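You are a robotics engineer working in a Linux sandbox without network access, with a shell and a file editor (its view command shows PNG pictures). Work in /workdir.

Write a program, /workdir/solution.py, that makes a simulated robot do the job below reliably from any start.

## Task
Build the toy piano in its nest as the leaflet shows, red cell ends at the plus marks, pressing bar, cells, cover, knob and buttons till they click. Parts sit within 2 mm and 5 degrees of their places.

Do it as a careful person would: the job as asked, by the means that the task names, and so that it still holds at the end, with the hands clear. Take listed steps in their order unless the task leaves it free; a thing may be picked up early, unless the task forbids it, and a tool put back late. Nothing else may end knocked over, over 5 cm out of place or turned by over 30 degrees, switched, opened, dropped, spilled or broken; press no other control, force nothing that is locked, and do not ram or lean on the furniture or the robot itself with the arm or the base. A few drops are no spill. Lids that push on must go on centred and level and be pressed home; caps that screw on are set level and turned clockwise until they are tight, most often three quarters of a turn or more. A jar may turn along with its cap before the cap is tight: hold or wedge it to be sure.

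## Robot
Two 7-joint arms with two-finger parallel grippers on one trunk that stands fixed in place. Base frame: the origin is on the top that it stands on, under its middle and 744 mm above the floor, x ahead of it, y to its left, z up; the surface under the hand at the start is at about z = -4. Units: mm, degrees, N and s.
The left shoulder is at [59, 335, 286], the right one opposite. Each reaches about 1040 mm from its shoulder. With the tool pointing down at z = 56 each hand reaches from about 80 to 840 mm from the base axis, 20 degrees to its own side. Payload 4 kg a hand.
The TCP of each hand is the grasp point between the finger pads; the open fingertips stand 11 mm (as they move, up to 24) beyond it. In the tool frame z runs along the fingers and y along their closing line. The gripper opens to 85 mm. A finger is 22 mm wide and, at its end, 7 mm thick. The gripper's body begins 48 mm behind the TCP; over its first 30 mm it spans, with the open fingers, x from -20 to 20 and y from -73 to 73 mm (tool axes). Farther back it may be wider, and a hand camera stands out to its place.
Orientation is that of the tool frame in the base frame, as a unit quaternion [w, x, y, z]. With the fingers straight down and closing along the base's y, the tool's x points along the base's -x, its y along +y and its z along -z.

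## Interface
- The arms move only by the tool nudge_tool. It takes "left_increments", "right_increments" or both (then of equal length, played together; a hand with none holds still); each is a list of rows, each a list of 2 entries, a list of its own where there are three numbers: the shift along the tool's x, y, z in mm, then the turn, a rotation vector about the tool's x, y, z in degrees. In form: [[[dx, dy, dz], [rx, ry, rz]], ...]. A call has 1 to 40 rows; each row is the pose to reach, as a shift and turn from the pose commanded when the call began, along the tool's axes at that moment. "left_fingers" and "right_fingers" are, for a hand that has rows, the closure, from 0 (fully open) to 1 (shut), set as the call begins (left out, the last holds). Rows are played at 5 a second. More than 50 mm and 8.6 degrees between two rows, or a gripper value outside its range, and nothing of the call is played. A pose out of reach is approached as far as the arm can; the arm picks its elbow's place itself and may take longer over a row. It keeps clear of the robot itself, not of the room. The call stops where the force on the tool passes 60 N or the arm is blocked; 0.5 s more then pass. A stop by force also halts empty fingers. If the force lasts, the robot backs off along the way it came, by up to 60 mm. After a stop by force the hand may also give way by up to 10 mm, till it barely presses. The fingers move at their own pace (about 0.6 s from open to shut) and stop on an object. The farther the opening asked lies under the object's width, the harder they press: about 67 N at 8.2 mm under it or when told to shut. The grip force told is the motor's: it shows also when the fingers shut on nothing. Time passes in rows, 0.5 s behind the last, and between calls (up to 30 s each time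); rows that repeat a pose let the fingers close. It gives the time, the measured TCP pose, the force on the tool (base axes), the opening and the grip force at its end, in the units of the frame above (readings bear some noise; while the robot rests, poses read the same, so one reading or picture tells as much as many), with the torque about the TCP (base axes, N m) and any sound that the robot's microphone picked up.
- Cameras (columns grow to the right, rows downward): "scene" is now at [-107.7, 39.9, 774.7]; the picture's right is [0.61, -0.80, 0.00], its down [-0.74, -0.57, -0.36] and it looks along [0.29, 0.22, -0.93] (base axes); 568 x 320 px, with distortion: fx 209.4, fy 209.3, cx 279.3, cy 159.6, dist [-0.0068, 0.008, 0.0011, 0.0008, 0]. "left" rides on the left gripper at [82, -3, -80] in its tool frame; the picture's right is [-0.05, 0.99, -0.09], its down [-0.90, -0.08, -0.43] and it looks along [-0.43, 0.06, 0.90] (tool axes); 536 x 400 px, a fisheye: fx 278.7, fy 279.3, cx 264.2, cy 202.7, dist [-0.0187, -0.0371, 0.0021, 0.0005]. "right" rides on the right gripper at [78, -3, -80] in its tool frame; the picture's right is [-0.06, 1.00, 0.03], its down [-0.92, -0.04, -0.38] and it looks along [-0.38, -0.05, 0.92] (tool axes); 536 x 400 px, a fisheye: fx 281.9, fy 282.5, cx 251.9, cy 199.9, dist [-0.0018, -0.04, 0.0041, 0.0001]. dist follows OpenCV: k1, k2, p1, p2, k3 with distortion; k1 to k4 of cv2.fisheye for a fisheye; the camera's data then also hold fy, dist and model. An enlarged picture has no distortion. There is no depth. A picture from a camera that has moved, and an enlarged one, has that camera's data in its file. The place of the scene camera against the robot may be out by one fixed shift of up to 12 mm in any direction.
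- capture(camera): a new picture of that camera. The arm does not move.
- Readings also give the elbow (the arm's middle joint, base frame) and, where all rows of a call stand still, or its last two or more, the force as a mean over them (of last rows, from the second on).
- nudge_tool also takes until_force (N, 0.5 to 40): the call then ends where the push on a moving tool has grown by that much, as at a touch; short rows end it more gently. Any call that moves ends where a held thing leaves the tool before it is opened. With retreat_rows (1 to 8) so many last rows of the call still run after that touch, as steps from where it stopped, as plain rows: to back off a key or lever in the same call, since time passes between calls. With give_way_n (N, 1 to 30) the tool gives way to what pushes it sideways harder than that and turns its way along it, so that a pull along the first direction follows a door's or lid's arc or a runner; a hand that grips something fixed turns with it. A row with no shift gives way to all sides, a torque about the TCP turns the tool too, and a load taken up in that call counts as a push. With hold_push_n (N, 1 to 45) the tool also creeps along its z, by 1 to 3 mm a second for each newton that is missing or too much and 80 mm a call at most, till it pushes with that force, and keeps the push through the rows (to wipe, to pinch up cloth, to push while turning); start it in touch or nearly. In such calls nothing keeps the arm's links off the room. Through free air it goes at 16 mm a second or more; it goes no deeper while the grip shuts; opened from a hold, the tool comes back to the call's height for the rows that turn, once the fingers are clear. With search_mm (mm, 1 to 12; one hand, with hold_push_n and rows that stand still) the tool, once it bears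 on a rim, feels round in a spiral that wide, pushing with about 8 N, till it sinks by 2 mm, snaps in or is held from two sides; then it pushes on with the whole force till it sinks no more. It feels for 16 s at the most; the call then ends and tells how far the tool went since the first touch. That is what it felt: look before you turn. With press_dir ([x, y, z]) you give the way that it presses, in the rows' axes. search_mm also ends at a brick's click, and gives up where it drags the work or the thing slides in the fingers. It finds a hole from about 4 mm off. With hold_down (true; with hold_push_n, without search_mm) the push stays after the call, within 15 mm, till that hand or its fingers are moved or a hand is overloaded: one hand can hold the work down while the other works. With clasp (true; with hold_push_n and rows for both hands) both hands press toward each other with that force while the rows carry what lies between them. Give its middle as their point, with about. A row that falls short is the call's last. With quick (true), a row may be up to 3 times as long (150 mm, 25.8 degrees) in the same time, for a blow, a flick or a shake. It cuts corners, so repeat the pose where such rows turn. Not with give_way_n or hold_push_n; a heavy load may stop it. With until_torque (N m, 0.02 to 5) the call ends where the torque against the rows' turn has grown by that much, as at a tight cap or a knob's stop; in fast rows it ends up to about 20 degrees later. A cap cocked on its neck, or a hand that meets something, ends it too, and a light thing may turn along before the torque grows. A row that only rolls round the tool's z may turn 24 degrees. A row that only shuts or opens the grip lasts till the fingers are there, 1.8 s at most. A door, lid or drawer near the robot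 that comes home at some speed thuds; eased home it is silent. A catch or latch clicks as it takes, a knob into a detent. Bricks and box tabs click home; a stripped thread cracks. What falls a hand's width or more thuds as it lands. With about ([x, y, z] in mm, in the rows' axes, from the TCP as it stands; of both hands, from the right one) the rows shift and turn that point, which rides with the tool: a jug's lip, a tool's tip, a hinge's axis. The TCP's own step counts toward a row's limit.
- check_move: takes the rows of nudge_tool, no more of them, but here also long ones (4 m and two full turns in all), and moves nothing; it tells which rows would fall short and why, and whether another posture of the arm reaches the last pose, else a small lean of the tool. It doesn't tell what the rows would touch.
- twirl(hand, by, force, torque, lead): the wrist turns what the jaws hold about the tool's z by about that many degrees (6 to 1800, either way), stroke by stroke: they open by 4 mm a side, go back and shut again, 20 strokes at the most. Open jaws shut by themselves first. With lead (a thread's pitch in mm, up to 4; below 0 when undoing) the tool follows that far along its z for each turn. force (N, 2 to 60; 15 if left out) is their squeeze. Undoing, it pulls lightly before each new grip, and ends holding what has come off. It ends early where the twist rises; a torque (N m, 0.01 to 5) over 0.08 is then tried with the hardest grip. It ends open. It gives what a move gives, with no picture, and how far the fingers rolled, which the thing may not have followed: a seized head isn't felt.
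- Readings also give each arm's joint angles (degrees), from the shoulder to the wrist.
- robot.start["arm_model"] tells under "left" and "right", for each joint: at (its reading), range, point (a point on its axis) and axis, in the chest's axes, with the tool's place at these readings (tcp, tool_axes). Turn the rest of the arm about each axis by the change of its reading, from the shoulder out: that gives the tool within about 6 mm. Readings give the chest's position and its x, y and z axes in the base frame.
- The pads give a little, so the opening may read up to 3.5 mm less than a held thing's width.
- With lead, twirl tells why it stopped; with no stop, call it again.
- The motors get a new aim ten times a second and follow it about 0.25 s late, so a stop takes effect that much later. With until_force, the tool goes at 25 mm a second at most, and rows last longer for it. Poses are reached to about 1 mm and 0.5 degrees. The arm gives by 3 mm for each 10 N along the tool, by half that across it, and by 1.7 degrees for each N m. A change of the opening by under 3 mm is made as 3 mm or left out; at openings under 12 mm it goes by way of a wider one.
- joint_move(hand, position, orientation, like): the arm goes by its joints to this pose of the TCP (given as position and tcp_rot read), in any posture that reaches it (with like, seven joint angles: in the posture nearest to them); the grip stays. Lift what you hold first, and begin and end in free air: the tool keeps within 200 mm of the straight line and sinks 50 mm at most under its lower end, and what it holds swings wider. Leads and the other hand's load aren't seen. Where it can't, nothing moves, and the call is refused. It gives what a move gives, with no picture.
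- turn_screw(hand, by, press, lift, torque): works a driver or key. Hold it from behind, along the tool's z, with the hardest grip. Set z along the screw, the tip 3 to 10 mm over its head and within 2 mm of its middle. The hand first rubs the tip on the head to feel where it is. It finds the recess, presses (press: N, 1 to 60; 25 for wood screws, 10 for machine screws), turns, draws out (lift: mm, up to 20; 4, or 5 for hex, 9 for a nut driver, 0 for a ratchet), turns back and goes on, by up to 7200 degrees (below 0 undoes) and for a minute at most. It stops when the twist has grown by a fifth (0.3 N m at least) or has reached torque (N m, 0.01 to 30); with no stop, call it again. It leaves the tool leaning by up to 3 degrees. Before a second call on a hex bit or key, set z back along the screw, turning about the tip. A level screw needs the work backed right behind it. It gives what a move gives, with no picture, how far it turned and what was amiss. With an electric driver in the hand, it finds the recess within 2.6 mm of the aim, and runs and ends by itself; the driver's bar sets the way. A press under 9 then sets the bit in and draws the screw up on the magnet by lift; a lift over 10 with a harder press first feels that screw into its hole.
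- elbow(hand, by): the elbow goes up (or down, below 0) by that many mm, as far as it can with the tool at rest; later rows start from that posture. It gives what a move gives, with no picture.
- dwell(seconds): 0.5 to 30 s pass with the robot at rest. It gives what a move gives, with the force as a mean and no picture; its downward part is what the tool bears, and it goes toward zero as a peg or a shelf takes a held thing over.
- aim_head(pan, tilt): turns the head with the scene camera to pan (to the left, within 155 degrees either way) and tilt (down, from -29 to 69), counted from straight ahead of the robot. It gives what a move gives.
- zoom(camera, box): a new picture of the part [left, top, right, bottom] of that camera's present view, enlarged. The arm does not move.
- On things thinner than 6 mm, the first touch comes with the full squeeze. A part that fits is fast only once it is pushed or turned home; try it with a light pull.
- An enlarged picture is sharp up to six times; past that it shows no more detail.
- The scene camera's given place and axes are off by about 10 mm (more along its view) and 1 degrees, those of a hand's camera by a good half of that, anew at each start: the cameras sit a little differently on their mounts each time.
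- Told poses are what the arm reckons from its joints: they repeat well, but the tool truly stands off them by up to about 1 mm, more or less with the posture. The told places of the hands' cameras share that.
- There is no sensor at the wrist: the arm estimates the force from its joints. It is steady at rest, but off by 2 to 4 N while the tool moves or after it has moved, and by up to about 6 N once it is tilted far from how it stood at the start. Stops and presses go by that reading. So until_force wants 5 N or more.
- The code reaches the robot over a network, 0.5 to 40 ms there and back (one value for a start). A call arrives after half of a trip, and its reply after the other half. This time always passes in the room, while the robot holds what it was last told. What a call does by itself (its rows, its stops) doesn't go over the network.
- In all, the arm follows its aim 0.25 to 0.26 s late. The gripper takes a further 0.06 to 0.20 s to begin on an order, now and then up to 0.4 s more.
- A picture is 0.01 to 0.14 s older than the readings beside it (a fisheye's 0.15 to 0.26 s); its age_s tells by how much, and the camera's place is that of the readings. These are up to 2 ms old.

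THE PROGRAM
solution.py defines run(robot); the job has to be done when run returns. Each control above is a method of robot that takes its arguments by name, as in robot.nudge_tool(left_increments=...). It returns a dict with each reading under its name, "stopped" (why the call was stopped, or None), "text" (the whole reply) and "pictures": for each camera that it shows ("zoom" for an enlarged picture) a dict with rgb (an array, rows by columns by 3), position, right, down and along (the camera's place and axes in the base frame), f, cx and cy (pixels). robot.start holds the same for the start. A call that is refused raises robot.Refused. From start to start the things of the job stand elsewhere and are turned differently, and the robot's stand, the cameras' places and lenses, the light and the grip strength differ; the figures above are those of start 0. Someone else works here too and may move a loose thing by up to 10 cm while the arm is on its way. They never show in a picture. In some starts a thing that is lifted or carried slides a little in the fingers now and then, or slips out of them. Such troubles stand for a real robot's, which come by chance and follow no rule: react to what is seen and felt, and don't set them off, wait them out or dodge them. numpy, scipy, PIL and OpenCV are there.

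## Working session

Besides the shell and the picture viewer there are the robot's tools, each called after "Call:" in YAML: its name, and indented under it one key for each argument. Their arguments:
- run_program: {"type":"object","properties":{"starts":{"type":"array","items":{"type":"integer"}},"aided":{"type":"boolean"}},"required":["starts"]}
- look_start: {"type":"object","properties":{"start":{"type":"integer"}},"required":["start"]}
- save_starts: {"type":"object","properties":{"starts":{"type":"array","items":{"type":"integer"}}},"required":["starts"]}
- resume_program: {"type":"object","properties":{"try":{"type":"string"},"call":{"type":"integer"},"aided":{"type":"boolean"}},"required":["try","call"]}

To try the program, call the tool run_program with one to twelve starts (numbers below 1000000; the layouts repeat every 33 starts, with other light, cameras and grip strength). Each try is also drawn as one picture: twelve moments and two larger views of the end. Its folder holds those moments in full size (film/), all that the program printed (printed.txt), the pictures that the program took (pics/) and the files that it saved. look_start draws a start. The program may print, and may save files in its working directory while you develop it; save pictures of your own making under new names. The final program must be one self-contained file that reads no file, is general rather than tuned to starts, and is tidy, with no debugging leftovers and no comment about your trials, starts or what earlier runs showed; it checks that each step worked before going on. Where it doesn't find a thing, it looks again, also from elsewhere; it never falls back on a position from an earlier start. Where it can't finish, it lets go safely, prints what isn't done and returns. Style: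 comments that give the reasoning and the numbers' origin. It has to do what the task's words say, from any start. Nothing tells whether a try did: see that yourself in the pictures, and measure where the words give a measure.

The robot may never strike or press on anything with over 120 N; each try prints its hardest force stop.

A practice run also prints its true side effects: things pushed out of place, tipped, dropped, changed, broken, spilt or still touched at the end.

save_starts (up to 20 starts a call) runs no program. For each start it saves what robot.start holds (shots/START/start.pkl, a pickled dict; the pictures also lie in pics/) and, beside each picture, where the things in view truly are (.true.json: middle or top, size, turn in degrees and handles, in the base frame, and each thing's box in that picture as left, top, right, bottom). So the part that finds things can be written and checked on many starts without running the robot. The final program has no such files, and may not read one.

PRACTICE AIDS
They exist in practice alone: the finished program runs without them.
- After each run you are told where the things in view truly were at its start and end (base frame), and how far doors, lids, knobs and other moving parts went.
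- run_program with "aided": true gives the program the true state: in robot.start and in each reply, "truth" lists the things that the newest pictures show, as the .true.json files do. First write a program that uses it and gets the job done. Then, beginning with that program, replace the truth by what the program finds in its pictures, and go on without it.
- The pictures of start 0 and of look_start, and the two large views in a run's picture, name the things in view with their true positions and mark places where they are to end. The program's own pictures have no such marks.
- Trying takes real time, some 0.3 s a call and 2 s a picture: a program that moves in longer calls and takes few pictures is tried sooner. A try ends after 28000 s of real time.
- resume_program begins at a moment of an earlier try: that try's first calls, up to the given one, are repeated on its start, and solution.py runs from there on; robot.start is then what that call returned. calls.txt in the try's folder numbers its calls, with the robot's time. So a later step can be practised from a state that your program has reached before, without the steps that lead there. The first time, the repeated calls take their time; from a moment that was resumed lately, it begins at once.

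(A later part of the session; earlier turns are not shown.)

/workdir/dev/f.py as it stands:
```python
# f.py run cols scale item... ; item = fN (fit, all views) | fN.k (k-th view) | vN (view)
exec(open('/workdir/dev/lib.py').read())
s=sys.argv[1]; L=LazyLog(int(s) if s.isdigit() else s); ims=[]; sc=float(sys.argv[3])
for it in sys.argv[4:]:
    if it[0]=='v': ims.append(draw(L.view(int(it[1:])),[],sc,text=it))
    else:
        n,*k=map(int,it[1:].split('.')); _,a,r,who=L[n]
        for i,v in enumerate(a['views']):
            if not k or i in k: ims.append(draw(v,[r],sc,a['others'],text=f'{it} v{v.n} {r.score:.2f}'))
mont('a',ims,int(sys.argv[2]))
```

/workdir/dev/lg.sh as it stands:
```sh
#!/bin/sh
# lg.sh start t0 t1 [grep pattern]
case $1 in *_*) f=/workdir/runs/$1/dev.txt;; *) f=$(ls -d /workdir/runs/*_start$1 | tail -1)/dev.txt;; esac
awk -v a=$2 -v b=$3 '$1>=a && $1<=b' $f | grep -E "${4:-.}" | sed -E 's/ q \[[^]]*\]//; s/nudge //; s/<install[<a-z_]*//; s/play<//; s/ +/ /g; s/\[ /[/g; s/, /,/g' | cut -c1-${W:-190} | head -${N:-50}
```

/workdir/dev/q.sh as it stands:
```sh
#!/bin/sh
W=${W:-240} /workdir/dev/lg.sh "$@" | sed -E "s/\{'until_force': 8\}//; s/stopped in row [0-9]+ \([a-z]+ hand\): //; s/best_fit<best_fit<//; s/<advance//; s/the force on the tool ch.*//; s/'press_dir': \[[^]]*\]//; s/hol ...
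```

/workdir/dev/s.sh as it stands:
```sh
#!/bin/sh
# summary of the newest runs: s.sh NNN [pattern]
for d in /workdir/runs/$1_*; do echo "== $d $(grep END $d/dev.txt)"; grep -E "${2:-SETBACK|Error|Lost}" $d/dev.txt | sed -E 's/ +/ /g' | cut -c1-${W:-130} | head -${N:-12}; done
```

Call:
run_program:
  starts: [100,102,104,106,108,115,117,119,129,131]
  aided: true

```text
start 100: the program ran to its end; ended at 1769 s after 879 calls; force stops 0; side effects: none; picture: runs/030_start100/film.png
truly, at the start (base frame, mm): contact board middle [422.0, -24.0, 12.0], turned 100.0 degrees; dome strip middle [473.0, -27.0, 13.0], turned -89.0 degrees; red piano key middle [406.0, 323.0, 8.0], turned 139.0 degrees; orange piano key middle [101.0, 180.0, 4.0], turned 12.0 degrees; yellow piano key middle [263.0, 263.0, 8.0], turned 158.0 degrees; green piano key middle [364.0, 172.0, 8.0], turned -51.0 degrees; teal piano key middle [541.0, 241.0, 4.0], turned 147.0 degrees; blue piano key middle [333.0, 457.0, 4.0], turned 56.0 degrees; purple piano key middle [126.0, 7.0, 4.0], turned 170.0 degrees; pink piano key middle [320.0, 250.0, 8.0], turned 1.0 degrees; large speaker middle [573.0, -325.0, 3.0], turned 49.0 degrees; key bar middle [521.0, -46.0, 15.0], turned 85.0 degrees; dry cell middle [384.0, -215.0, 4.0], turned 160.0 degrees; dry cell middle [423.0, -379.0, 10.0], turned 176.0 degrees; dry cell middle [357.0, -517.0, 4.0], turned 125.0 degrees; piano cover middle [248.0, -384.0, 20.0], turned -86.0 degrees
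truly, at the end (base frame, mm): contact board middle [241.0, -57.0, 11.0], turned -89.0 degrees; dome strip middle [241.0, -57.0, 16.0], turned 91.0 degrees; red piano key middle [266.0, 42.0, 28.0], turned -89.0 degrees; orange piano key middle [267.0, 14.0, 28.0], turned -89.0 degrees; yellow piano key middle [267.0, -14.0, 28.0], turned -89.0 degrees; green piano key middle [268.0, -42.0, 28.0], turned -89.0 degrees; teal piano key middle [268.0, -70.0, 28.0], turned -89.0 degrees; blue piano key middle [269.0, -98.0, 28.0], turned -89.0 degrees; purple piano key middle [269.0, -126.0, 28.0], turned -89.0 degrees; pink piano key middle [269.0, -154.0, 28.0], turned -90.0 degrees; large speaker middle [349.0, 41.0, 14.0], turned -70.0 degrees; key bar middle [312.0, -56.0, 38.0], turned -89.0 degrees; dry cell middle [352.0, -19.0, 19.0], turned -89.0 degrees; dry cell middle [354.0, -127.0, 19.0], turned -89.0 degrees; dry cell middle [353.0, -73.0, 19.0], turned -89.0 degrees; piano cover middle [332.0, -55.0, 47.0], turned -89.0 degrees
blue key: it slipped out of the fingers
cell 1: it slipped out of the fingers
cell 1: the fingers met something beside it
cell 1: it slipped out of the fingers
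cell 1: the fingers met something beside it
cell 1: the fingers met something beside it
cell 1: the fingers met something beside it
cell 1: the fingers met something beside it
cell 1: the fingers met something beside it
cell 1: the fingers met something beside it
cell 1: it slipped out of the fingers
green button: it slipped out of the fingers
The piano is built.

start 102: the program ran to its end; ended at 1280 s after 721 calls; force stops 0; side effects: none; picture: runs/030_start102/film.png
truly, at the start (base frame, mm): contact board middle [443.0, -94.0, 11.0], turned 100.0 degrees; dome strip middle [492.0, -82.0, 12.0], turned -79.0 degrees; red piano key middle [503.0, 311.0, 4.0], turned 1.0 degrees; orange piano key middle [323.0, 430.0, 4.0], turned -96.0 degrees; yellow piano key middle [374.0, 244.0, 8.0], turned 101.0 degrees; green piano key middle [232.0, 186.0, 8.0], turned 81.0 degrees; teal piano key middle [425.0, 151.0, 8.0], turned 49.0 degrees; blue piano key middle [555.0, 235.0, 4.0], turned 97.0 degrees; purple piano key middle [363.0, 324.0, 8.0], turned 64.0 degrees; pink piano key middle [316.0, 122.0, 8.0], turned -91.0 degrees; large speaker middle [646.0, -389.0, 3.0], turned -147.0 degrees; key bar middle [555.0, -75.0, 9.0], turned 97.0 degrees; dry cell middle [449.0, -302.0, 10.0], turned 108.0 degrees; dry cell middle [461.0, -433.0, 10.0], turned 19.0 degrees; dry cell middle [495.0, -516.0, 10.0], turned -152.0 degrees; piano cover middle [244.0, -470.0, 21.0], turned 114.0 degrees
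truly, at the end (base frame, mm): contact board middle [253.0, -128.0, 11.0], turned -79.0 degrees; dome strip middle [253.0, -129.0, 17.0], turned 101.0 degrees; red piano key middle [262.0, -24.0, 28.0], turned -79.0 degrees; orange piano key middle [267.0, -53.0, 28.0], turned -79.0 degrees; yellow piano key middle [273.0, -81.0, 28.0], turned -79.0 degrees; green piano key middle [278.0, -109.0, 28.0], turned -78.0 degrees; teal piano key middle [284.0, -137.0, 28.0], turned -79.0 degrees; blue piano key middle [289.0, -165.0, 28.0], turned -79.0 degrees; purple piano key middle [294.0, -193.0, 28.0], turned -79.0 degrees; pink piano key middle [300.0, -222.0, 28.0], turned -79.0 degrees; large speaker middle [346.0, -10.0, 14.0], turned -165.0 degrees; key bar middle [325.0, -114.0, 38.0], turned 101.0 degrees; dry cell middle [370.0, -125.0, 20.0], turned -79.0 degrees; dry cell middle [381.0, -179.0, 19.0], turned -79.0 degrees; dry cell middle [360.0, -70.0, 19.0], turned -79.0 degrees; piano cover middle [345.0, -110.0, 48.0], turned -79.0 degrees
cell 1: the fingers met something beside it
cell 3: the fingers met something beside it
The piano is built.

start 104: the program ran to its end; ended at 1019 s after 594 calls; force stops 0; side effects: none; picture: runs/030_start104/film.png
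truly, at the start (base frame, mm): contact board middle [510.0, 309.0, 13.0], turned 74.0 degrees; dome strip middle [560.0, 297.0, 14.0], turned -105.0 degrees; red piano key middle [569.0, 519.0, 10.0], turned -132.0 degrees; orange piano key middle [188.0, 508.0, 6.0], turned 152.0 degrees; yellow piano key middle [720.0, 536.0, 6.0], turned -155.0 degrees; green piano key middle [552.0, 795.0, 6.0], turned 70.0 degrees; teal piano key middle [408.0, 576.0, 10.0], turned 179.0 degrees; blue piano key middle [568.0, 627.0, 10.0], turned 64.0 degrees; purple piano key middle [467.0, 726.0, 10.0], turned 146.0 degrees; pink piano key middle [622.0, 682.0, 10.0], turned -122.0 degrees; large speaker middle [259.0, -29.0, 5.0], turned 126.0 degrees; key bar middle [611.0, 300.0, 16.0], turned 75.0 degrees; dry cell middle [429.0, 122.0, 11.0], turned -88.0 degrees; dry cell middle [302.0, 104.0, 6.0], turned 78.0 degrees; dry cell middle [363.0, -35.0, 12.0], turned 93.0 degrees; piano cover middle [173.0, 90.0, 21.0], turned -102.0 degrees
truly, at the end (base frame, mm): contact board middle [337.0, 359.0, 12.0], turned -104.0 degrees; dome strip middle [337.0, 359.0, 17.0], turned 76.0 degrees; red piano key middle [386.0, 443.0, 28.0], turned -104.0 degrees; orange piano key middle [379.0, 417.0, 28.0], turned -105.0 degrees; yellow piano key middle [373.0, 391.0, 28.0], turned -105.0 degrees; green piano key middle [366.0, 366.0, 28.0], turned -105.0 degrees; teal piano key middle [360.0, 340.0, 28.0], turned -104.0 degrees; blue piano key middle [353.0, 314.0, 28.0], turned -105.0 degrees; purple piano key middle [346.0, 288.0, 28.0], turned -104.0 degrees; pink piano key middle [340.0, 262.0, 28.0], turned -105.0 degrees; large speaker middle [462.0, 421.0, 15.0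], turned 112.0 degrees; key bar middle [403.0, 342.0, 38.0], turned -104.0 degrees; dry cell middle [450.0, 366.0, 20.0], turned -105.0 degrees; dry cell middle [437.0, 316.0, 21.0], turned -104.0 degrees; dry cell middle [424.0, 266.0, 20.0], turned -104.0 degrees; piano cover middle [422.0, 338.0, 46.0], turned -104.0 degrees
cell 3: the fingers met something beside it
The piano is built.

start 106: the program ran to its end; ended at 929 s after 562 calls; force stops 0; side effects: none; picture: runs/030_start106/film.png
truly, at the start (base frame, mm): contact board middle [489.0, 164.0, 5.0], turned 74.0 degrees; dome strip middle [532.0, 154.0, 6.0], turned -103.0 degrees; red piano key middle [560.0, 387.0, 2.0], turned -74.0 degrees; orange piano key middle [581.0, 490.0, 2.0], turned 74.0 degrees; yellow piano key middle [397.0, 471.0, 2.0], turned -105.0 degrees; green piano key middle [581.0, 438.0, 2.0], turned 80.0 degrees; teal piano key middle [428.0, 683.0, -2.0], turned -135.0 degrees; blue piano key middle [614.0, 681.0, -2.0], turned 80.0 degrees; purple piano key middle [719.0, 387.0, -2.0], turned -69.0 degrees; pink piano key middle [412.0, 549.0, 2.0], turned -114.0 degrees; large speaker middle [289.0, -256.0, -3.0], turned 168.0 degrees; key bar middle [571.0, 153.0, 8.0], turned 71.0 degrees; dry cell middle [401.0, -51.0, 7.0], turned -100.0 degrees; dry cell middle [387.0, -133.0, 7.0], turned -100.0 degrees; dry cell middle [372.0, -215.0, 7.0], turned -100.0 degrees; piano cover middle [171.0, -116.0, 13.0], turned -105.0 degrees
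truly, at the end (base frame, mm): contact board middle [299.0, 208.0, 4.0], turned 77.0 degrees; dome strip middle [299.0, 208.0, 9.0], turned -103.0 degrees; red piano key middle [346.0, 292.0, 20.0], turned -102.0 degrees; orange piano key middle [340.0, 266.0, 20.0], turned -102.0 degrees; yellow piano key middle [334.0, 241.0, 20.0], turned -103.0 degrees; green piano key middle [328.0, 215.0, 20.0], turned -103.0 degrees; teal piano key middle [322.0, 189.0, 20.0], turned -103.0 degrees; blue piano key middle [316.0, 163.0, 20.0], turned -102.0 degrees; purple piano key middle [310.0, 138.0, 20.0], turned -103.0 degrees; pink piano key middle [303.0, 112.0, 20.0], turned -102.0 degrees; key bar middle [366.0, 193.0, 30.0], turned -103.0 degrees; piano cover middle [384.0, 188.0, 38.0], turned -103.0 degrees; volume knob middle [371.0, 100.0, 45.0], turned -101.0 degrees; red tune button middle [362.0, 232.0, 45.0], turned 65.0 degrees; yellow tune button middle [354.0, 195.0, 45.0], turned -99.0 degrees; green tune button middle [345.0, 159.0, 45.0], turned -46.0 degrees
The piano is built.

start 108: the program ran to its end; ended at 1335 s after 723 calls; force stops 0; side effects: none; picture: runs/030_start108/film.png
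truly, at the start (base frame, mm): contact board middle [423.0, 242.0, 14.0], turned -95.0 degrees; dome strip middle [474.0, 249.0, 16.0], turned -88.0 degrees; red piano key middle [77.0, 537.0, 7.0], turned 18.0 degrees; orange piano key middle [249.0, 537.0, 11.0], turned 123.0 degrees; yellow piano key middle [356.0, 645.0, 11.0], turned -33.0 degrees; green piano key middle [271.0, 452.0, 11.0], turned -68.0 degrees; teal piano key middle [261.0, 639.0, 11.0], turned -118.0 degrees; blue piano key middle [530.0, 540.0, 7.0], turned 148.0 degrees; purple piano key middle [371.0, 486.0, 11.0], turned -130.0 degrees; pink piano key middle [238.0, 755.0, 7.0], turned -64.0 degrees; large speaker middle [584.0, -106.0, 6.0], turned -81.0 degrees; key bar middle [506.0, 228.0, 17.0], turned 93.0 degrees; dry cell middle [379.0, 24.0, 17.0], turned -85.0 degrees; dry cell middle [364.0, -14.0, 13.0], turned 14.0 degrees; dry cell middle [395.0, -153.0, 17.0], turned -85.0 degrees; piano cover middle [171.0, -73.0, 23.0], turned -95.0 degrees
truly, at the end (base frame, mm): contact board middle [232.0, 239.0, 14.0], turned -88.0 degrees; dome strip middle [232.0, 240.0, 19.0], turned -88.0 degrees; red piano key middle [256.0, 339.0, 31.0], turned -88.0 degrees; orange piano key middle [257.0, 311.0, 31.0], turned -88.0 degrees; yellow piano key middle [258.0, 283.0, 31.0], turned -88.0 degrees; green piano key middle [259.0, 255.0, 31.0], turned -88.0 degrees; teal piano key middle [260.0, 227.0, 31.0], turned -88.0 degrees; blue piano key middle [261.0, 198.0, 31.0], turned -88.0 degrees; purple piano key middle [263.0, 170.0, 31.0], turned -88.0 degrees; pink piano key middle [264.0, 142.0, 31.0], turned -88.0 degrees; large speaker middle [340.0, 341.0, 17.0], turned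 13.0 degrees; key bar middle [304.0, 242.0, 41.0], turned -88.0 degrees; dry cell middle [348.0, 172.0, 23.0], turned -87.0 degrees; dry cell middle [346.0, 226.0, 22.0], turned -88.0 degrees; dry cell middle [344.0, 280.0, 22.0], turned -88.0 degrees; piano cover middle [324.0, 243.0, 50.0], turned -88.0 degrees
orange key: it does not lie as it was seen
speaker: it jams above its seat
cell 2: the fingers met something beside it
The piano is built.

start 115: the program ran to its end; ended at 997 s after 391 calls; force stops 1, the hardest at 60 N; side effects: none; picture: runs/030_start115/film.png
truly, at the start (base frame, mm): contact board middle [336.0, 426.0, 9.0], turned -85.0 degrees; dome strip middle [381.0, 431.0, 10.0], turned -79.0 degrees; red piano key middle [124.0, 644.0, 5.0], turned -62.0 degrees; orange piano key middle [191.0, 797.0, 5.0], turned 56.0 degrees; yellow piano key middle [427.0, 805.0, 1.0], turned 6.0 degrees; green piano key middle [237.0, 715.0, 5.0], turned 122.0 degrees; teal piano key middle [55.0, 808.0, 5.0], turned -89.0 degrees; blue piano key middle [175.0, 905.0, 5.0], turned -55.0 degrees; purple piano key middle [115.0, 693.0, 5.0], turned -71.0 degrees; pink piano key middle [66.0, 733.0, 5.0], turned 119.0 degrees; large speaker middle [445.0, 10.0, 5.0], turned 54.0 degrees; key bar middle [426.0, 440.0, 12.0], turned -79.0 degrees; dry cell middle [252.0, 228.0, 2.0], turned 82.0 degrees; dry cell middle [274.0, 110.0, 2.0], turned -73.0 degrees; dry cell middle [395.0, 48.0, 11.0], turned -73.0 degrees; piano cover middle [139.0, 81.0, 17.0], turned -74.0 degrees
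truly, at the end (base frame, mm): contact board middle [306.0, 433.0, 3.0], turned -79.0 degrees; dome strip middle [381.0, 431.0, 10.0], turned -79.0 degrees; red piano key middle [124.0, 644.0, 5.0], turned -62.0 degrees; orange piano key middle [191.0, 797.0, 5.0], turned 56.0 degrees; yellow piano key middle [427.0, 805.0, 1.0], turned 6.0 degrees; green piano key middle [237.0, 715.0, 5.0], turned 122.0 degrees; teal piano key middle [55.0, 808.0, 5.0], turned -89.0 degrees; blue piano key middle [175.0, 905.0, 5.0], turned -55.0 degrees; purple piano key middle [115.0, 693.0, 5.0], turned -71.0 degrees; pink piano key middle [66.0, 733.0, 5.0], turned 119.0 degrees; large speaker middle [445.0, 10.0, 5.0], turned 54.0 degrees; key bar middle [426.0, 440.0, 12.0], turned -79.0 degrees; dry cell middle [252.0, 228.0, 2.0], turned 82.0 degrees; dry cell middle [274.0, 110.0, 2.0], turned -73.0 degrees; dry cell middle [395.0, 48.0, 11.0], turned -73.0 degrees; piano cover middle [81.0, 123.0, 17.0], turned -73.0 degrees
contact board: it slipped out of the fingers
contact board: the fingers closed to 0.0 mm with 43 N on a part 1.5 mm wide
contact board: the fingers met something beside it
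contact board: the fingers met something beside it
contact board: the fingers met something beside it
contact board: the fingers met something beside it
contact board: it is not where it was thought to be
contact board: it is not where it was thought to be
contact board: the fingers met something beside it
contact board: the fingers met something beside it
contact board: the fingers met something beside it
contact board: the fingers met something beside it
contact board: the fingers met something beside it
contact board: the fingers met something beside it
contact board: the fingers met something beside it
contact board: the fingers met something beside it
Stopped, as the contact board could not be fitted. Not fitted: contact board, dome strip, red key, orange key, yellow key, green key, teal key, blue key, purple key, pink key, key bar, speaker, cell 1, cell 2, cell 3, cover, purple knob, red button, yellow button, green button.

start 117: the program ran to its end; ended at 1204 s after 709 calls; force stops 0; side effects: none; picture: runs/030_start117/film.png
truly, at the start (base frame, mm): contact board middle [501.0, 358.0, 9.0], turned 78.0 degrees; dome strip middle [551.0, 345.0, 10.0], turned -104.0 degrees; red piano key middle [742.0, 579.0, 2.0], turned 164.0 degrees; orange piano key middle [158.0, 423.0, 2.0], turned -43.0 degrees; yellow piano key middle [357.0, 692.0, 6.0], turned 169.0 degrees; green piano key middle [529.0, 586.0, 6.0], turned 90.0 degrees; teal piano key middle [509.0, 674.0, 6.0], turned -129.0 degrees; blue piano key middle [254.0, 705.0, 2.0], turned 144.0 degrees; purple piano key middle [544.0, 755.0, 6.0], turned 101.0 degrees; pink piano key middle [422.0, 776.0, 6.0], turned 102.0 degrees; large speaker middle [539.0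, 84.0, 1.0], turned 57.0 degrees; key bar middle [592.0, 315.0, 12.0], turned 72.0 degrees; dry cell middle [360.0, 108.0, 11.0], turned 76.0 degrees; dry cell middle [372.0, 62.0, 8.0], turned -10.0 degrees; dry cell middle [321.0, -52.0, 11.0], turned 76.0 degrees; piano cover middle [187.0, 100.0, 17.0], turned 59.0 degrees
truly, at the end (base frame, mm): contact board middle [320.0, 402.0, 8.0], turned -104.0 degrees; dome strip middle [320.0, 402.0, 13.0], turned 76.0 degrees; red piano key middle [367.0, 484.0, 24.0], turned -104.0 degrees; orange piano key middle [361.0, 459.0, 24.0], turned -104.0 degrees; yellow piano key middle [355.0, 434.0, 24.0], turned -104.0 degrees; green piano key middle [349.0, 408.0, 24.0], turned -104.0 degrees; teal piano key middle [342.0, 383.0, 24.0], turned -104.0 degrees; blue piano key middle [336.0, 358.0, 24.0], turned -104.0 degrees; purple piano key middle [329.0, 332.0, 24.0], turned -104.0 degrees; pink piano key middle [323.0, 307.0, 24.0], turned -104.0 degrees; large speaker middle [442.0, 464.0, 12.0], turned -34.0 degrees; key bar middle [385.0, 386.0, 33.0], turned 76.0 degrees; dry cell middle [418.0, 360.0, 16.0], turned -104.0 degrees; dry cell middle [430.0, 409.0, 16.0], turned -104.0 degrees; piano cover middle [403.0, 381.0, 42.0], turned -104.0 degrees; volume knob middle [389.0, 295.0, 48.0], turned -37.0 degrees
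red key: no hand can get at it
red key: no hand can get at it
red key: no hand can get at it
red key: no hand can get at it
red key: no hand can get at it
orange key: it does not lie as it was seen
green key: it does not lie as it was seen
key bar: it does not click
The piano is built.

start 119: the program ran to its end; ended at 940 s after 571 calls; force stops 0; side effects: none; picture: runs/030_start119/film.png
truly, at the start (base frame, mm): contact board middle [536.0, 343.0, 12.0], turned 74.0 degrees; dome strip middle [581.0, 335.0, 14.0], turned -103.0 degrees; red piano key middle [478.0, 746.0, 9.0], turned 18.0 degrees; orange piano key middle [606.0, 656.0, 9.0], turned -89.0 degrees; yellow piano key middle [541.0, 554.0, 9.0], turned 59.0 degrees; green piano key middle [413.0, 633.0, 9.0], turned 115.0 degrees; teal piano key middle [564.0, 826.0, 5.0], turned -103.0 degrees; blue piano key middle [267.0, 713.0, 5.0], turned 10.0 degrees; purple piano key middle [724.0, 592.0, 5.0], turned 85.0 degrees; pink piano key middle [421.0, 576.0, 9.0], turned 78.0 degrees; large speaker middle [605.0, 31.0, 5.0], turned 39.0 degrees; key bar middle [627.0, 333.0, 16.0], turned -102.0 degrees; dry cell middle [364.0, 125.0, 6.0], turned 81.0 degrees; dry cell middle [418.0, 44.0, 16.0], turned 77.0 degrees; dry cell middle [333.0, -116.0, 5.0], turned -39.0 degrees; piano cover middle [235.0, 75.0, 23.0], turned -92.0 degrees
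truly, at the end (base frame, mm): contact board middle [342.0, 390.0, 12.0], turned 77.0 degrees; dome strip middle [342.0, 390.0, 19.0], turned 77.0 degrees; red piano key middle [393.0, 484.0, 30.0], turned -103.0 degrees; orange piano key middle [387.0, 455.0, 30.0], turned -103.0 degrees; yellow piano key middle [380.0, 427.0, 30.0], turned -103.0 degrees; green piano key middle [373.0, 398.0, 30.0], turned -103.0 degrees; teal piano key middle [366.0, 369.0, 30.0], turned -103.0 degrees; blue piano key middle [360.0, 341.0, 30.0], turned -103.0 degrees; purple piano key middle [353.0, 312.0, 30.0], turned -102.0 degrees; pink piano key middle [346.0, 284.0, 30.0], turned -103.0 degrees; large speaker middle [478.0, 461.0, 16.0], turned -124.0 degrees; key bar middle [415.0, 373.0, 41.0], turned 76.0 degrees; dry cell middle [439.0, 290.0, 21.0], turned -104.0 degrees; dry cell middle [466.0, 400.0, 21.0], turned -103.0 degrees; piano cover middle [435.0, 368.0, 50.0], turned -103.0 degrees; volume knob middle [421.0, 271.0, 57.0], turned 143.0 degrees
The piano is built.

start 129: the program ran to its end; ended at 1102 s after 637 calls; force stops 0; side effects: none; picture: runs/030_start129/film.png
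truly, at the start (base frame, mm): contact board middle [470.0, 140.0, 11.0], turned 76.0 degrees; dome strip middle [519.0, 137.0, 12.0], turned -97.0 degrees; red piano key middle [341.0, 510.0, 7.0], turned 21.0 degrees; orange piano key middle [370.0, 349.0, 7.0], turned 98.0 degrees; yellow piano key middle [506.0, 360.0, 7.0], turned 101.0 degrees; green piano key middle [457.0, 431.0, 7.0], turned 149.0 degrees; teal piano key middle [544.0, 671.0, 3.0], turned -64.0 degrees; blue piano key middle [734.0, 372.0, 3.0], turned -114.0 degrees; purple piano key middle [372.0, 434.0, 7.0], turned -83.0 degrees; pink piano key middle [202.0, 350.0, 3.0], turned -179.0 degrees; large speaker middle [583.0, -174.0, 3.0], turned -117.0 degrees; key bar middle [575.0, 121.0, 14.0], turned 87.0 degrees; dry cell middle [436.0, -26.0, 3.0], turned 60.0 degrees; dry cell middle [389.0, -176.0, 13.0], turned 99.0 degrees; dry cell middle [358.0, -297.0, 3.0], turned 102.0 degrees; piano cover middle [196.0, -132.0, 19.0], turned -76.0 degrees
truly, at the end (base frame, mm): contact board middle [290.0, 171.0, 10.0], turned 83.0 degrees; dome strip middle [290.0, 171.0, 15.0], turned -97.0 degrees; red piano key middle [329.0, 260.0, 26.0], turned -98.0 degrees; orange piano key middle [325.0, 234.0, 26.0], turned -98.0 degrees; yellow piano key middle [322.0, 207.0, 26.0], turned -98.0 degrees; green piano key middle [318.0, 181.0, 26.0], turned -98.0 degrees; teal piano key middle [315.0, 155.0, 26.0], turned -98.0 degrees; blue piano key middle [312.0, 128.0, 26.0], turned -98.0 degrees; purple piano key middle [308.0, 102.0, 26.0], turned -98.0 degrees; pink piano key middle [304.0, 75.0, 26.0], turned -98.0 degrees; large speaker middle [406.0, 248.0, 13.0], turned -125.0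 degrees; key bar middle [358.0, 162.0, 35.0], turned -97.0 degrees; dry cell middle [394.0, 140.0, 18.0], turned -98.0 degrees; dry cell middle [401.0, 191.0, 17.0], turned -98.0 degrees; dry cell middle [388.0, 89.0, 18.0], turned -97.0 degrees; piano cover middle [377.0, 160.0, 44.0], turned -97.0 degrees
cell 1: the fingers closed to 20.5 mm with 86 N on a part 13.6 mm wide
red button: it is not where it was thought to be
The piano is built.

start 131: the program ran to its end; ended at 1090 s after 622 calls; force stops 0; side effects: none; picture: runs/030_start131/film.png
truly, at the start (base frame, mm): contact board middle [440.0, 413.0, 11.0], turned 86.0 degrees; dome strip middle [488.0, 414.0, 12.0], turned -92.0 degrees; red piano key middle [455.0, 736.0, 8.0], turned 102.0 degrees; orange piano key middle [296.0, 673.0, 8.0], turned -117.0 degrees; yellow piano key middle [111.0, 676.0, 4.0], turned -21.0 degrees; green piano key middle [621.0, 687.0, 4.0], turned -66.0 degrees; teal piano key middle [302.0, 761.0, 8.0], turned -125.0 degrees; blue piano key middle [443.0, 653.0, 8.0], turned 87.0 degrees; purple piano key middle [445.0, 926.0, 4.0], turned -79.0 degrees; pink piano key middle [360.0, 806.0, 8.0], turned 70.0 degrees; large speaker middle [537.0, 98.0, 3.0], turned -31.0 degrees; key bar middle [542.0, 401.0, 14.0], turned 90.0 degrees; dry cell middle [389.0, 159.0, 10.0], turned -92.0 degrees; dry cell middle [355.0, 81.0, 14.0], turned -92.0 degrees; dry cell middle [352.0, -54.0, 10.0], turned 108.0 degrees; piano cover middle [142.0, 136.0, 21.0], turned -88.0 degrees
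truly, at the end (base frame, mm): contact board middle [244.0, 421.0, 11.0], turned -91.0 degrees; dome strip middle [244.0, 421.0, 17.0], turned 89.0 degrees; red piano key middle [275.0, 520.0, 28.0], turned -91.0 degrees; orange piano key middle [275.0, 491.0, 28.0], turned -92.0 degrees; yellow piano key middle [274.0, 463.0, 28.0], turned -92.0 degrees; green piano key middle [273.0, 434.0, 28.0], turned -92.0 degrees; teal piano key middle [272.0, 406.0, 28.0], turned -92.0 degrees; blue piano key middle [271.0, 377.0, 28.0], turned -92.0 degrees; purple piano key middle [271.0, 348.0, 28.0], turned -92.0 degrees; pink piano key middle [269.0, 319.0, 28.0], turned -92.0 degrees; large speaker middle [360.0, 515.0, 14.0], turned -74.0 degrees; key bar middle [317.0, 419.0, 38.0], turned 88.0 degrees; dry cell middle [359.0, 399.0, 19.0], turned -91.0 degrees; dry cell middle [360.0, 454.0, 19.0], turned -92.0 degrees; dry cell middle [357.0, 344.0, 19.0], turned -92.0 degrees; piano cover middle [338.0, 418.0, 47.0], turned -91.0 degrees
cell 2: the fingers met something beside it
The piano is built.
```

```bash
cd /workdir; W=200 N=60 dev/s.sh 030 'SETBACK|PLAN contact|FALLEN|STOP.*60' | sed -n '/start115/,/start117/p' | head -60
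```

```text
== /workdir/runs/030_start115  996.8 END cpu 194 views 117
 155.6 PLAN contact board [335.73 426.33 8.32] tilt 0 left Grip [-14 0] 22 0 40 213 
 171.1 SETBACK contact board: it slipped out of the fingers
 188.8 FALLEN #43 contact board [23, 22, 21] sc 0.51 n 660 [293.5 411.68 28.71] up [ 0.04 0.99 -0.1 ] cpu 4 [([306.0, 433.0, 3.0], 132)]
 188.8 PLAN contact board [293.5 411.68 28.71] tilt 96 left Pinch [0. 0. 0.8] 1.6 90 0 46 
 205.9 SETBACK contact board: the fingers closed to 0.0 mm with 43 N on a part 1.5 mm wide
 222.2 FALLEN #51 contact board [27, 26, 25] sc 0.69 n 795 [306.47 433.22 1.67] up [-0.01 -0.73 -0.68] cpu 4 [([306.0, 433.0, 3.0], 132)]
 222.2 PLAN contact board [306.47 433.22 1.67] tilt 133 left Pinch [0. 0. 0.8] 22 90 0 97 
 242.3 SETBACK contact board: the fingers met something beside it
 257.8 FALLEN #59 contact board [31, 30, 29] sc 0.65 n 807 [306.28 433.17 2.39] up [-0. -0.76 -0.65] cpu 4 [([306.0, 433.0, 3.0], 131)]
 257.8 PLAN contact board [306.28 433.17 2.39] tilt 130 left Pinch [-28. 0. 0.8] 22 90 0 118 
 275.3 SETBACK contact board: the fingers met something beside it
 292.1 FALLEN #67 contact board [35, 34, 33] sc 0.63 n 807 [306.49 433.31 2.66] up [-0. -0.77 -0.64] cpu 4 [([306.0, 433.0, 3.0], 131)]
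 292.1 PLAN contact board [306.49 433.31 2.66] tilt 130 left Pinch [28. 0. 0.8] 22 90 0 118 
 309.5 SETBACK contact board: the fingers met something beside it
 326.6 FALLEN #75 contact board [39, 38, 37] sc 0.63 n 807 [306.54 432.95 2.63] up [-0. -0.76 -0.64] cpu 4 [([306.0, 433.0, 3.0], 131)]
 326.6 PLAN contact board [306.54 432.95 2.63] tilt 130 right Pinch [-42. 0. 0.8] 1.6 -90 20 232 
 352.6 c139 nudge r move<feel<take 5 {'until_force': 8} p [299.0, 381.8, 43.0] F [1.9, -0.1, 0.4] o 9.2 0.1 q [80, 58, 6, 72, 22, 23, 10] STOP stopped in row 5 (right hand): the force on the tool pass
 352.6 SETBACK contact board: the fingers met something beside it
 388.1 FALLEN #83 contact board [43, 42, 41] sc 0.07 n 469 [304.26 433.12 -0.21] up [ 0. -0.08 -1. ] cpu 4 [([306.0, 433.0, 3.0], 131)]
 388.1 SETBACK contact board: it is not where it was thought to be
 544.9 FALLEN #108 contact board [67, 66, 65] sc 0.12 n 730 [301.94 433.3 9.53] up [ 0. -0.21 -0.98] cpu 4 [([306.0, 433.0, 3.0], 131)]
 544.9 SETBACK contact board: it is not where it was thought to be
 673.5 FALLEN #129 contact board [87, 86, 85] sc 0.61 n 807 [306.36 433.46 4.43] up [-0.02 -0.73 -0.69] cpu 4 [([306.0, 433.0, 3.0], 131)]
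 673.5 PLAN contact board [306.36 433.46 4.43] tilt 133 left Pinch [-14. 0. 0.8] 22 90 0 104 
 690.2 SETBACK contact board: the fingers met something beside it
 705.6 FALLEN #137 contact board [91, 90, 89] sc 0.63 n 807 [306.44 433.1 2.47] up [-0. -0.77 -0.64] cpu 4 [([306.0, 433.0, 3.0], 131)]
 705.6 PLAN contact board [306.44 433.1 2.47] tilt 129 left Pinch [14. 0. 0.8] 22 90 0 113 
 721.4 SETBACK contact board: the fingers met something beside it
 738.1 FALLEN #145 contact board [95, 94, 93] sc 0.60 n 807 [306.52 433.14 2.05] up [-0. -0.77 -0.64] cpu 4 [([306.0, 433.0, 3.0], 131)]
 738.1 PLAN contact board [306.52 433.14 2.05] tilt 130 left Pinch [-42. 0. 0.8] 22 90 0 126 
 753.8 SETBACK contact board: the fingers met something beside it
 770.7 FALLEN #153 contact board [99, 98, 97] sc 0.63 n 807 [306.5 433.25 2.7 ] up [-0. -0.76 -0.65] cpu 4 [([306.0, 433.0, 3.0], 131)]
 770.7 PLAN contact board [306.5 433.25 2.7 ] tilt 130 left Pinch [42. 0. 0.8] 22 90 0 125 
 786.4 SETBACK contact board: the fingers met something beside it
 804.0 FALLEN #161 contact board [103, 102, 101] sc 0.62 n 807 [306.35 433.09 2.84] up [-0. -0.77 -0.64] cpu 4 [([306.0, 433.0, 3.0], 131)]
 804.0 PLAN contact board [306.35 433.09 2.84] tilt 130 right Pinch [0. 0. 0.8] 1.6 -90 20 298 
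 827.5 SETBACK contact board: the fingers met something beside it
 859.8 FALLEN #169 contact board [107, 106, 105] sc 0.64 n 807 [306.46 433.21 2.77] up [-0. -0.77 -0.63] cpu 4 [([306.0, 433.0, 3.0], 131)]
 859.8 PLAN contact board [306.46 433.21 2.77] tilt 129 right Pinch [-28. 0. 0.8] 1.6 -90 20 302 
 883.2 SETBACK contact board: the fingers met something beside it
 913.4 FALLEN #177 contact board [111, 110, 109] sc 0.59 n 807 [306.38 433.37 2.68] up [-0. -0.77 -0.64] cpu 4 [([306.0, 433.0, 3.0], 131)]
 913.4 PLAN contact board [306.38 433.37 2.68] tilt 130 right Pinch [28. 0. 0.8] 1.6 -90 20 301 
 941.2 SETBACK contact board: the fingers met something beside it
 976.8 FALLEN #185 contact board [115, 114, 113] sc 0.65 n 807 [306.39 433.22 2.54] up [-0. -0.77 -0.64] cpu 4 [([306.0, 433.0, 3.0], 131)]
 976.8 PLAN contact board [306.39 433.22 2.54] tilt 130 left Pinch [42. 0. 0.8] 1.6 90 45 357 
 990.7 SETBACK contact board: the fingers met something beside it
 993.1 SETBACK Stopped, as the contact board could not be fitted. Not fitted: contact board, dome strip, red key, orange key, yellow key, green key, teal key, blue key, purple key, pink key, key bar, 
== /workdir/runs/030_start117 1203.6 END cpu 105 views 216
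```

View /workdir/runs/030_start115/film.png

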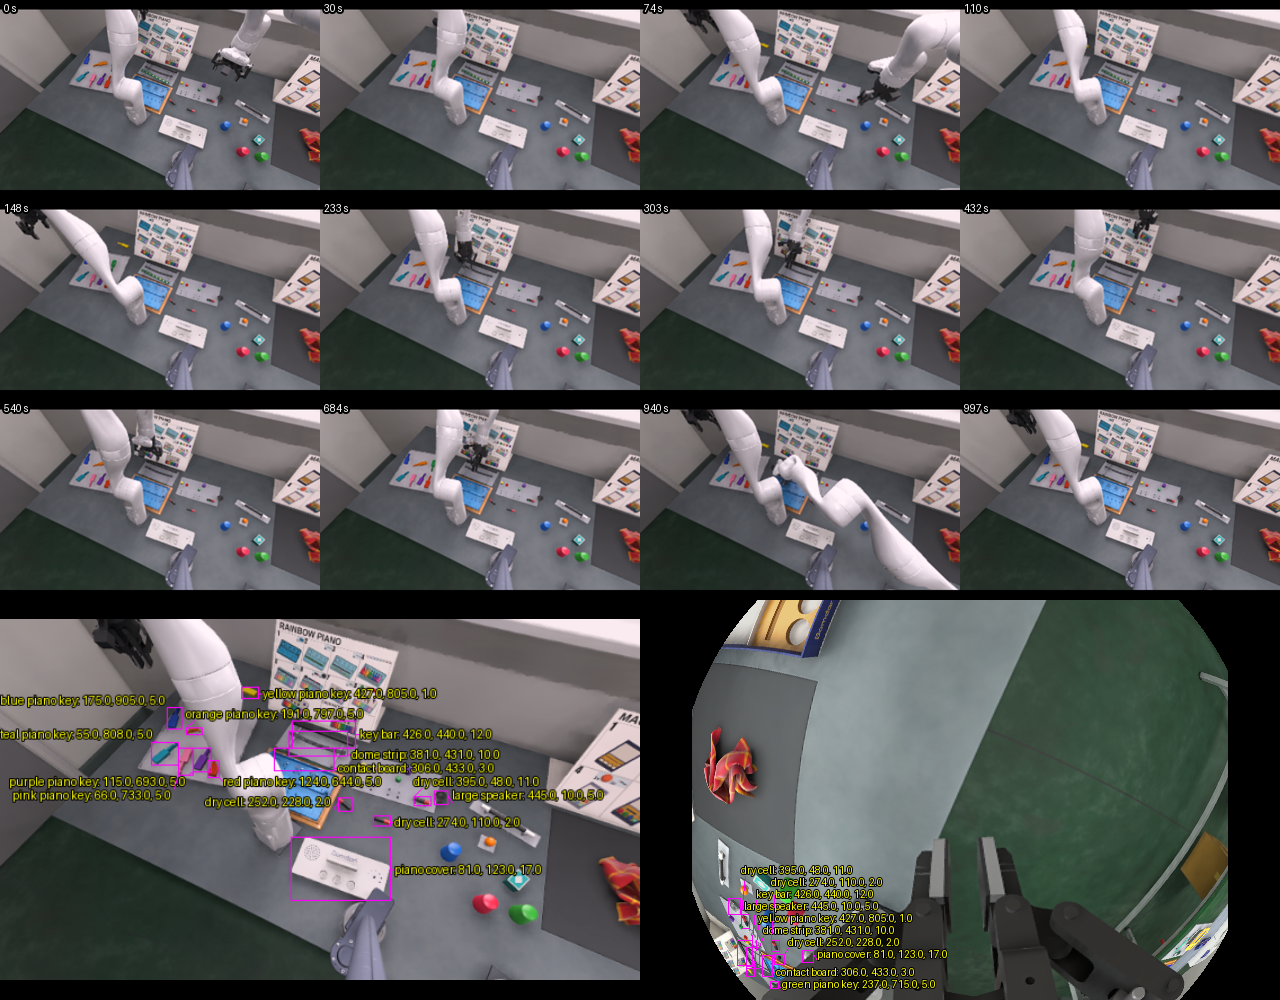

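```bash
cd /workdir; python dev/f.py 030_start115 3 0.8 v21 v22 v23 v28 v32 v40; W=210 N=30 dev/q.sh 030_start115 155 172
```

```text
 155.6 c55 l fly<travel<look_from 22 p [323.3,467.4,175.3] F [-1.4,1.9,0.3] o 85.3 0.1 
 155.6 view 19 left look_from<inspect
 155.6 spot 19 contact board 0.87[336 426] 0.87[336 426]
 155.6 spot 19 key bar 0.39[428 435] 0.33[428 435]
 155.6 spot 19 dome strip 0.74[381 431] 0.62[381 431] 0.25[372 483] 0.58[381 431]
 155.6 spot 19 contact board 0.87[336 426]
 155.6 fit#35 inspect [19] sc 0.98 n 440 d [-0.01 0. 0.23] [0.05 -0. -0. ] s 0.954
 155.6 PLAN contact board [335.73 426.33 8.32] tilt 0 left Grip [-14 0] 22 0 40 213 
 162.0 c57 l fly<travel<take 10 p [334.1,447.4,74.8] F [-1.5,1.3,1.0] o 28.8 0.0 
 164.1 c58 l move<feel<take 8  p [333.9,447.4,49.6] F [-1.2,2.2,1.1] o 28.8 0.0 
 164.1 view 20 left take
 164.1 fit#37 take [19,20] sc 0.97 n 817 d [0.06 0.12 0.01] [0. 0. 0.] s 0.954
 164.1 fit#38 take [19,20] sc 0.97 n 817 d [-0.03 0.01 0.04] [0.42 -0.1 0.03] s 0.954
 164.1 fit#39 take [20] sc 0.94 n 377 d [0.04 0.08 0.01] [-0. -0.01 0.03] s 0.954
 165.7 c60 l move<feel<take 5  p [333.8,447.4,38.8] F [-1.2,1.8,0.8] o 28.8 0.1 
 167.2 c61 l move<feel<take 5  p [333.9,447.4,30.0] F [-0.9,1.8,1.8] o 28.8 0.2 
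 168.5 c62 l grip<close_on<take 3 p [334.0,447.5,30.1] F [-0.9,1.7,1.8] o 20.9 15.8 
 171.1 c63 l fly<travel<insert 20 p [231.2,445.5,82.9] F [0.4,2.0,-0.2] o 17.2 0.1 STOP the held thing left the tool; the commanded pose is now the measured one {'stopped in row 1
 171.1 SETBACK contact board: it slipped out of the fingers
```

View /workdir/v/a.png

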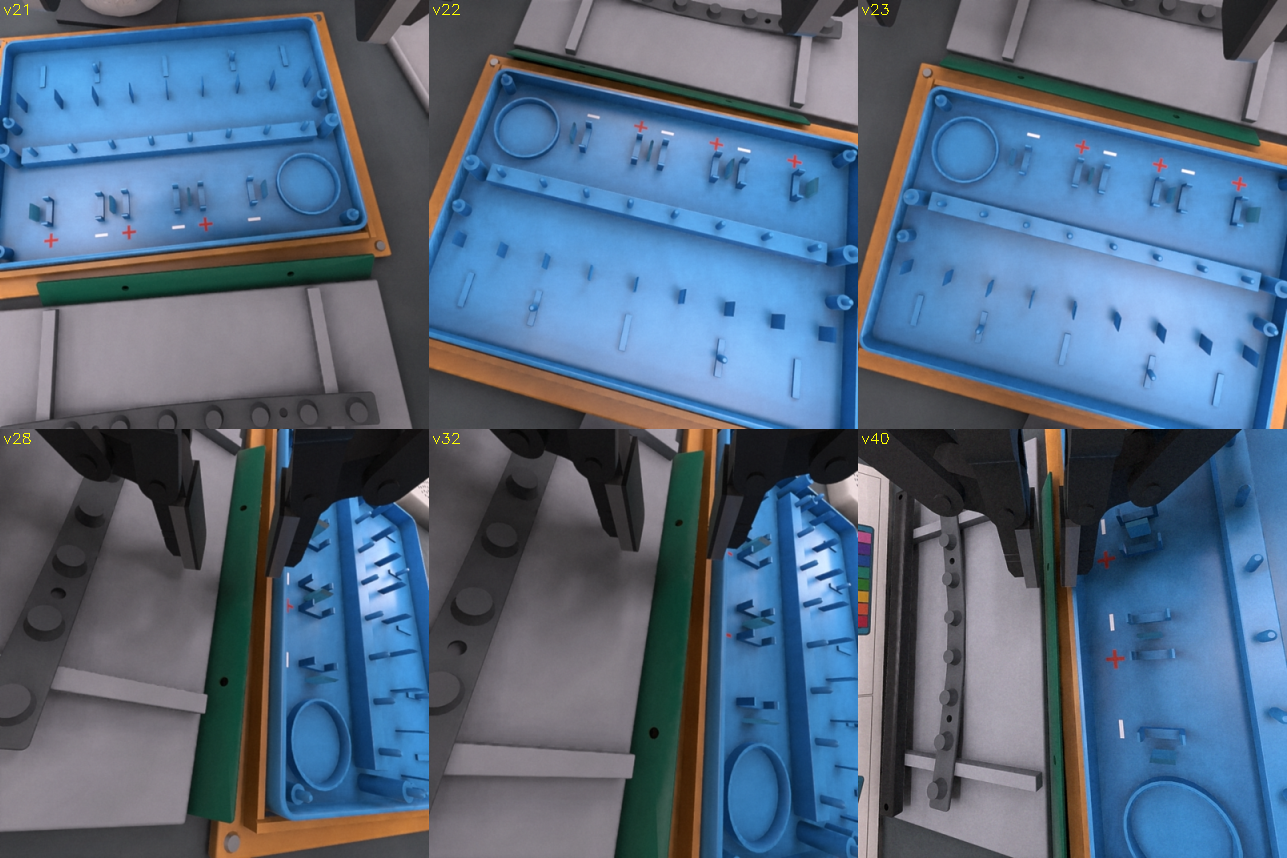

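```bash
cd /workdir; for r in 014 015 016 017 018 024 030; do grep -H "SETBACK.*slipped" runs/${r}_*/dev.txt 2>/dev/null; done | sed -E 's/runs\///; s/\/dev.txt: */ /; s/SETBACK //; s/: it slipped.*//' | tr '\n' ';' ; echo; ls -d runs/01[4-8]_* runs/024_* runs/030_* | wc -l; cat src/h_kit.py
```

```text
014_start2 198.0 dome strip;014_start2 274.5 dome strip;016_start12 849.7 pink key;016_start2 260.3 red key;016_start8 190.7 dome strip;016_start8 1396.4 green button;017_start21 187.0 dome strip;017_start21 343.9 orange key;017_start21 949.4 speaker;017_start30 1762.1 key bar;018_start25 1075.7 red button;018_start29 161.2 contact board;018_start29 567.3 orange key;018_start6 862.0 cover;018_start9 247.1 red key;018_start9 696.0 key bar;018_start9 989.2 cover;024_start20 175.4 contact board;024_start23 367.5 yellow key;024_start28 794.7 purple knob;024_start38 652.8 cell 2;030_start100 521.0 blue key;030_start100 773.5 cell 1;030_start100 845.9 cell 1;030_start100 1186.9 cell 1;030_start100 1637.4 green button;030_start115 171.1 contact board;
49
# ---------------------------------------------------------------------------
# The parts: how each kind is held, and where each one belongs.
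# ---------------------------------------------------------------------------
HUES = dict(red=3, orange=26, yellow=50, green=129, teal=179, blue=224, purple=268, pink=332)
ROUND = 15      # a round part counts as looking the same after every turn of so many degrees


@dataclass(frozen=True)
class Grip:
    """Where the pads take an upright part. Lengths are in the part's own frame, at scale 1."""
    width: float            # between the pads
    tips: float             # the height down to which the fingertips reach
    top: float              # the part's height there
    place: tuple = (0, 0)
    heading: int = 0        # the way that the held faces run
    cost: float = 0.0
    slack: float = 1.6      # how far short of that the fingertips may stop

    @property
    def depth(self):
        return self.top - self.tips

    def shifted(self, *offsets):
        """This grip, and the same at these offsets along x, for where something is in the way."""
        return [replace(self, place=(x, self.place[1]), cost=20 * (abs(x) > abs(offsets[0]))) for x in offsets]


@dataclass(frozen=True)
class Pinch:
    """Where the pads may take a part that lies anyhow, from any side that is square to their closing line."""
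    place: tuple
    line: tuple
    width: float
    reach: float            # how far beyond that place the fingertips go
    depth: float = 10.0
    slack: float = 3.0


@dataclass(eq=False)
class Kind:
    name: str
    shape: Shape
    repeat: int             # the turn after which it looks the same
    grips: list
    pinches: list
    entry: float            # how far above its seat it meets the pins or rims that guide it
    rest: float = 3.0       # about how high above the table its origin waits
    squeeze: float = 9.0    # how far under its width the fingers are told to close
    drop: float = 0.0       # how far above its seat it is let go, where the fingers have no room lower down
    droop: float = 0.0      # how far its ends hang down in the hand, as they swing
    clicks: bool = False

    @property
    def size(self):
        return self.shape.size

    @property
    def long(self):
        return self.repeat == 180

    @property
    def laid(self):
        """Its shape on a flat surface; the strip's own is that in which it sags between the rails of its rack."""
        return strip_shape() if self is STRIP else self.shape

    def misfit(self, body, seat):
        """How far the body is off that seat, in mm or degrees, leaving out turns that do not show."""
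        off, half = inv(seat.pose) @ body.pose, self.repeat / 2
        spin = 0 if self.repeat == ROUND else abs((yaw_of(off) + half) % self.repeat - half)
        return max(np.linalg.norm(off[:3, 3]), tilt_of(off) - 1, spin - 1)


def along(*sections):
    """Pinches every 14 mm along a long part, from (height of the middle, line, width, reach)."""
    return [Pinch((x, 0, z), tuple(line), width, reach) for x in span(42, 14) for z, line, width, reach in sections]


def all_round(diameter, height, reach):
    return ([Pinch((0, 0, height / 2), tuple(turn(Z * yaw)[:3, 0]), diameter, reach) for yaw in range(0, 180, ROUND)]
            + [Pinch((0, 0, height / 2), tuple(Z), height, 0)])


# The board and the rubber strip are held by their edges, so gently, and deep, since the pads ride up
# over less than 2 mm; the board between two of the base's fins. A key's body has neighbours 2 mm
# away, but the stems are 20 mm apart. The plain bar is held off its middle, so that the camera sees
# one of its ends. The rings around the speaker and the buttons are 6 mm high.
BOARD = Kind("contact board", board_shape(), 180, Grip(22, -2.3, 1.6).shifted(14, -14, 42, -42),
             along((0.8, Y, 22, 3), (0.8, Z, 1.6, -3)), 10.6, rest=13.6, squeeze=3.5, drop=7.5)
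STRIP = Kind("dome strip", strip_shape(8), 180, [Grip(16, -2.3, 2.8, slack=3.5)],
             along((1.4, Y, 16, 3), (4.4, Z, 8.8, 2)), 9, rest=7, squeeze=3.5, drop=3.5, droop=45)
KEY = Kind("key", key_shape(), 360,
           [Grip(8.1, 5, 13.75, (0, -22), 90, slack=4), Grip(25.8, 4, 14, (0, -72), 90, 30, slack=5)],
           [Pinch((0, y, 7), tuple(line), width, reach) for y, line, width, reach in (
               (-22, X, 8.1, 2), (-22, Z, 13.75, 3), (-55, X, 25.8, 2), (-55, Z, 14, -3), (-75, X, 25.8, 2))], 14, rest=2)
BAR = Kind("key bar", bar_shape(), 180, Grip(14, 1.5, 8).shifted(28, 56),
           along((4, Y, 14, 3), (4, Z, 8, 1)), 7.5, rest=13.6, clicks=True)
SPEAKER = Kind("speaker", speaker_shape(), ROUND, [Grip(39.6, 6, 12)], all_round(39.6, 12, 0), 6, squeeze=5, drop=3)
CELL = Kind("cell", cell_shape(), 360, Grip(14.3, -3.5, 3.5).shifted(0, 20, -20) + [Grip(50.4, -3.5, 3.5, (0, 0), 90, 20)],
            [Pinch((x, 0, 0), tuple(turn(X * roll)[:3, 1]), 14.3, 3.5) for x in span(20, 10) for roll in (0, 25, -25)]
            + [Pinch((0, 0, 0), tuple(X), 50.4, 3)], 12.3, rest=12, clicks=True)
COVER = Kind("cover", cover_shape(), 360, Grip(8.6, 7.5, 24, (0, 9.3), slack=4).shifted(0, 25, -25),
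             [Pinch((0, 9.3, 14), tuple(Y), 8.6, 5)], 8, rest=22.7, clicks=True)
BUTTON = Kind("button", cap_shape(8.95, 12.85, 6.8, 15.7), ROUND, [Grip(17.9, 7, 12.85)],
              all_round(17.9, 14, -0.5), 6, rest=4, clicks=True)
KNOB = Kind("knob", cap_shape(12.45, 13.4, 11.1, 15.2), ROUND, [Grip(24.9, 5, 13.4, slack=3.5)],
            all_round(24.9, 14, 0), 9, rest=4, clicks=True)


@dataclass(eq=False)
class Part:
    name: str
    kind: Kind
    seat: np.ndarray        # its pose on the base
    colour: str = None
    hue: float = None       # the middle of the hues in which it is sought
    body: Body = None       # where it was last known to be
    home: np.ndarray = None     # where it was first found
    located: bool = False   # whether it should still be there
    astray: bool = False    # whether it has fallen, and may lie on any face
    seated: bool = False
    detours: int = 0        # how often it has been set down on the way
    failures: list = field(default_factory=list)    # the manners of holding it that did not work out
    bumps: list = field(default_factory=list)       # where the fingers met something beside it

    @property
    def looks(self):
        """The same for parts that can stand in for each other."""
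        return self.kind.name, self.colour

    def slip_cost(self, tilt):
        """Off a flat surface, only the corners of tilted pads get hold of the board's thin edges."""
        racked = not self.astray or self.home is not None and gap(self.body.pose, self.home)[0] < 8
        return 0 if self.kind is not BOARD or racked or tilt or tilt_of(self.body.pose) > 10 else 60


def parts_list(hues, redness):
    """The parts in the leaflet's order, with the colours read from it and the cells turned to the plus marks."""
    def coloured(kind, seats, seen, names):
        _, order = linear_sum_assignment(wrap(np.subtract.outer(seen, [HUES[name] for name in names])) ** 2)
        return [Part(f"{names[i]} {kind.name}", kind, seat, names[i], HUES[names[i]]) for i, seat in zip(order, seats)]

    names = list(HUES)
    return [Part(BOARD.name, BOARD, shift(0, -72, 2.05)),
            Part(STRIP.name, STRIP, shift(0, -72, 3.65)),
            *coloured(KEY, [shift(x, 0, 12.8) for x in KEY_X], hues[:8], names),
            Part(BAR.name, BAR, shift(0, 0, 25.6)),
            Part(SPEAKER.name, SPEAKER, shift(-96, 39, 0)),
            *[Part(f"cell {i + 1}", CELL, flat(x, 41, 10.9, 0 if redness[i] > 0 else 180)) for i, x in enumerate(CELL_X)],
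            Part(COVER.name, COVER, shift(0, 19, 38.7)),
            *coloured(KNOB, [shift(94, 27, 38.7)], hues[11:], names),
            *coloured(BUTTON, [shift(x, -14, 38.7) for x in SOCKET_X], hues[8:11], names)]
```

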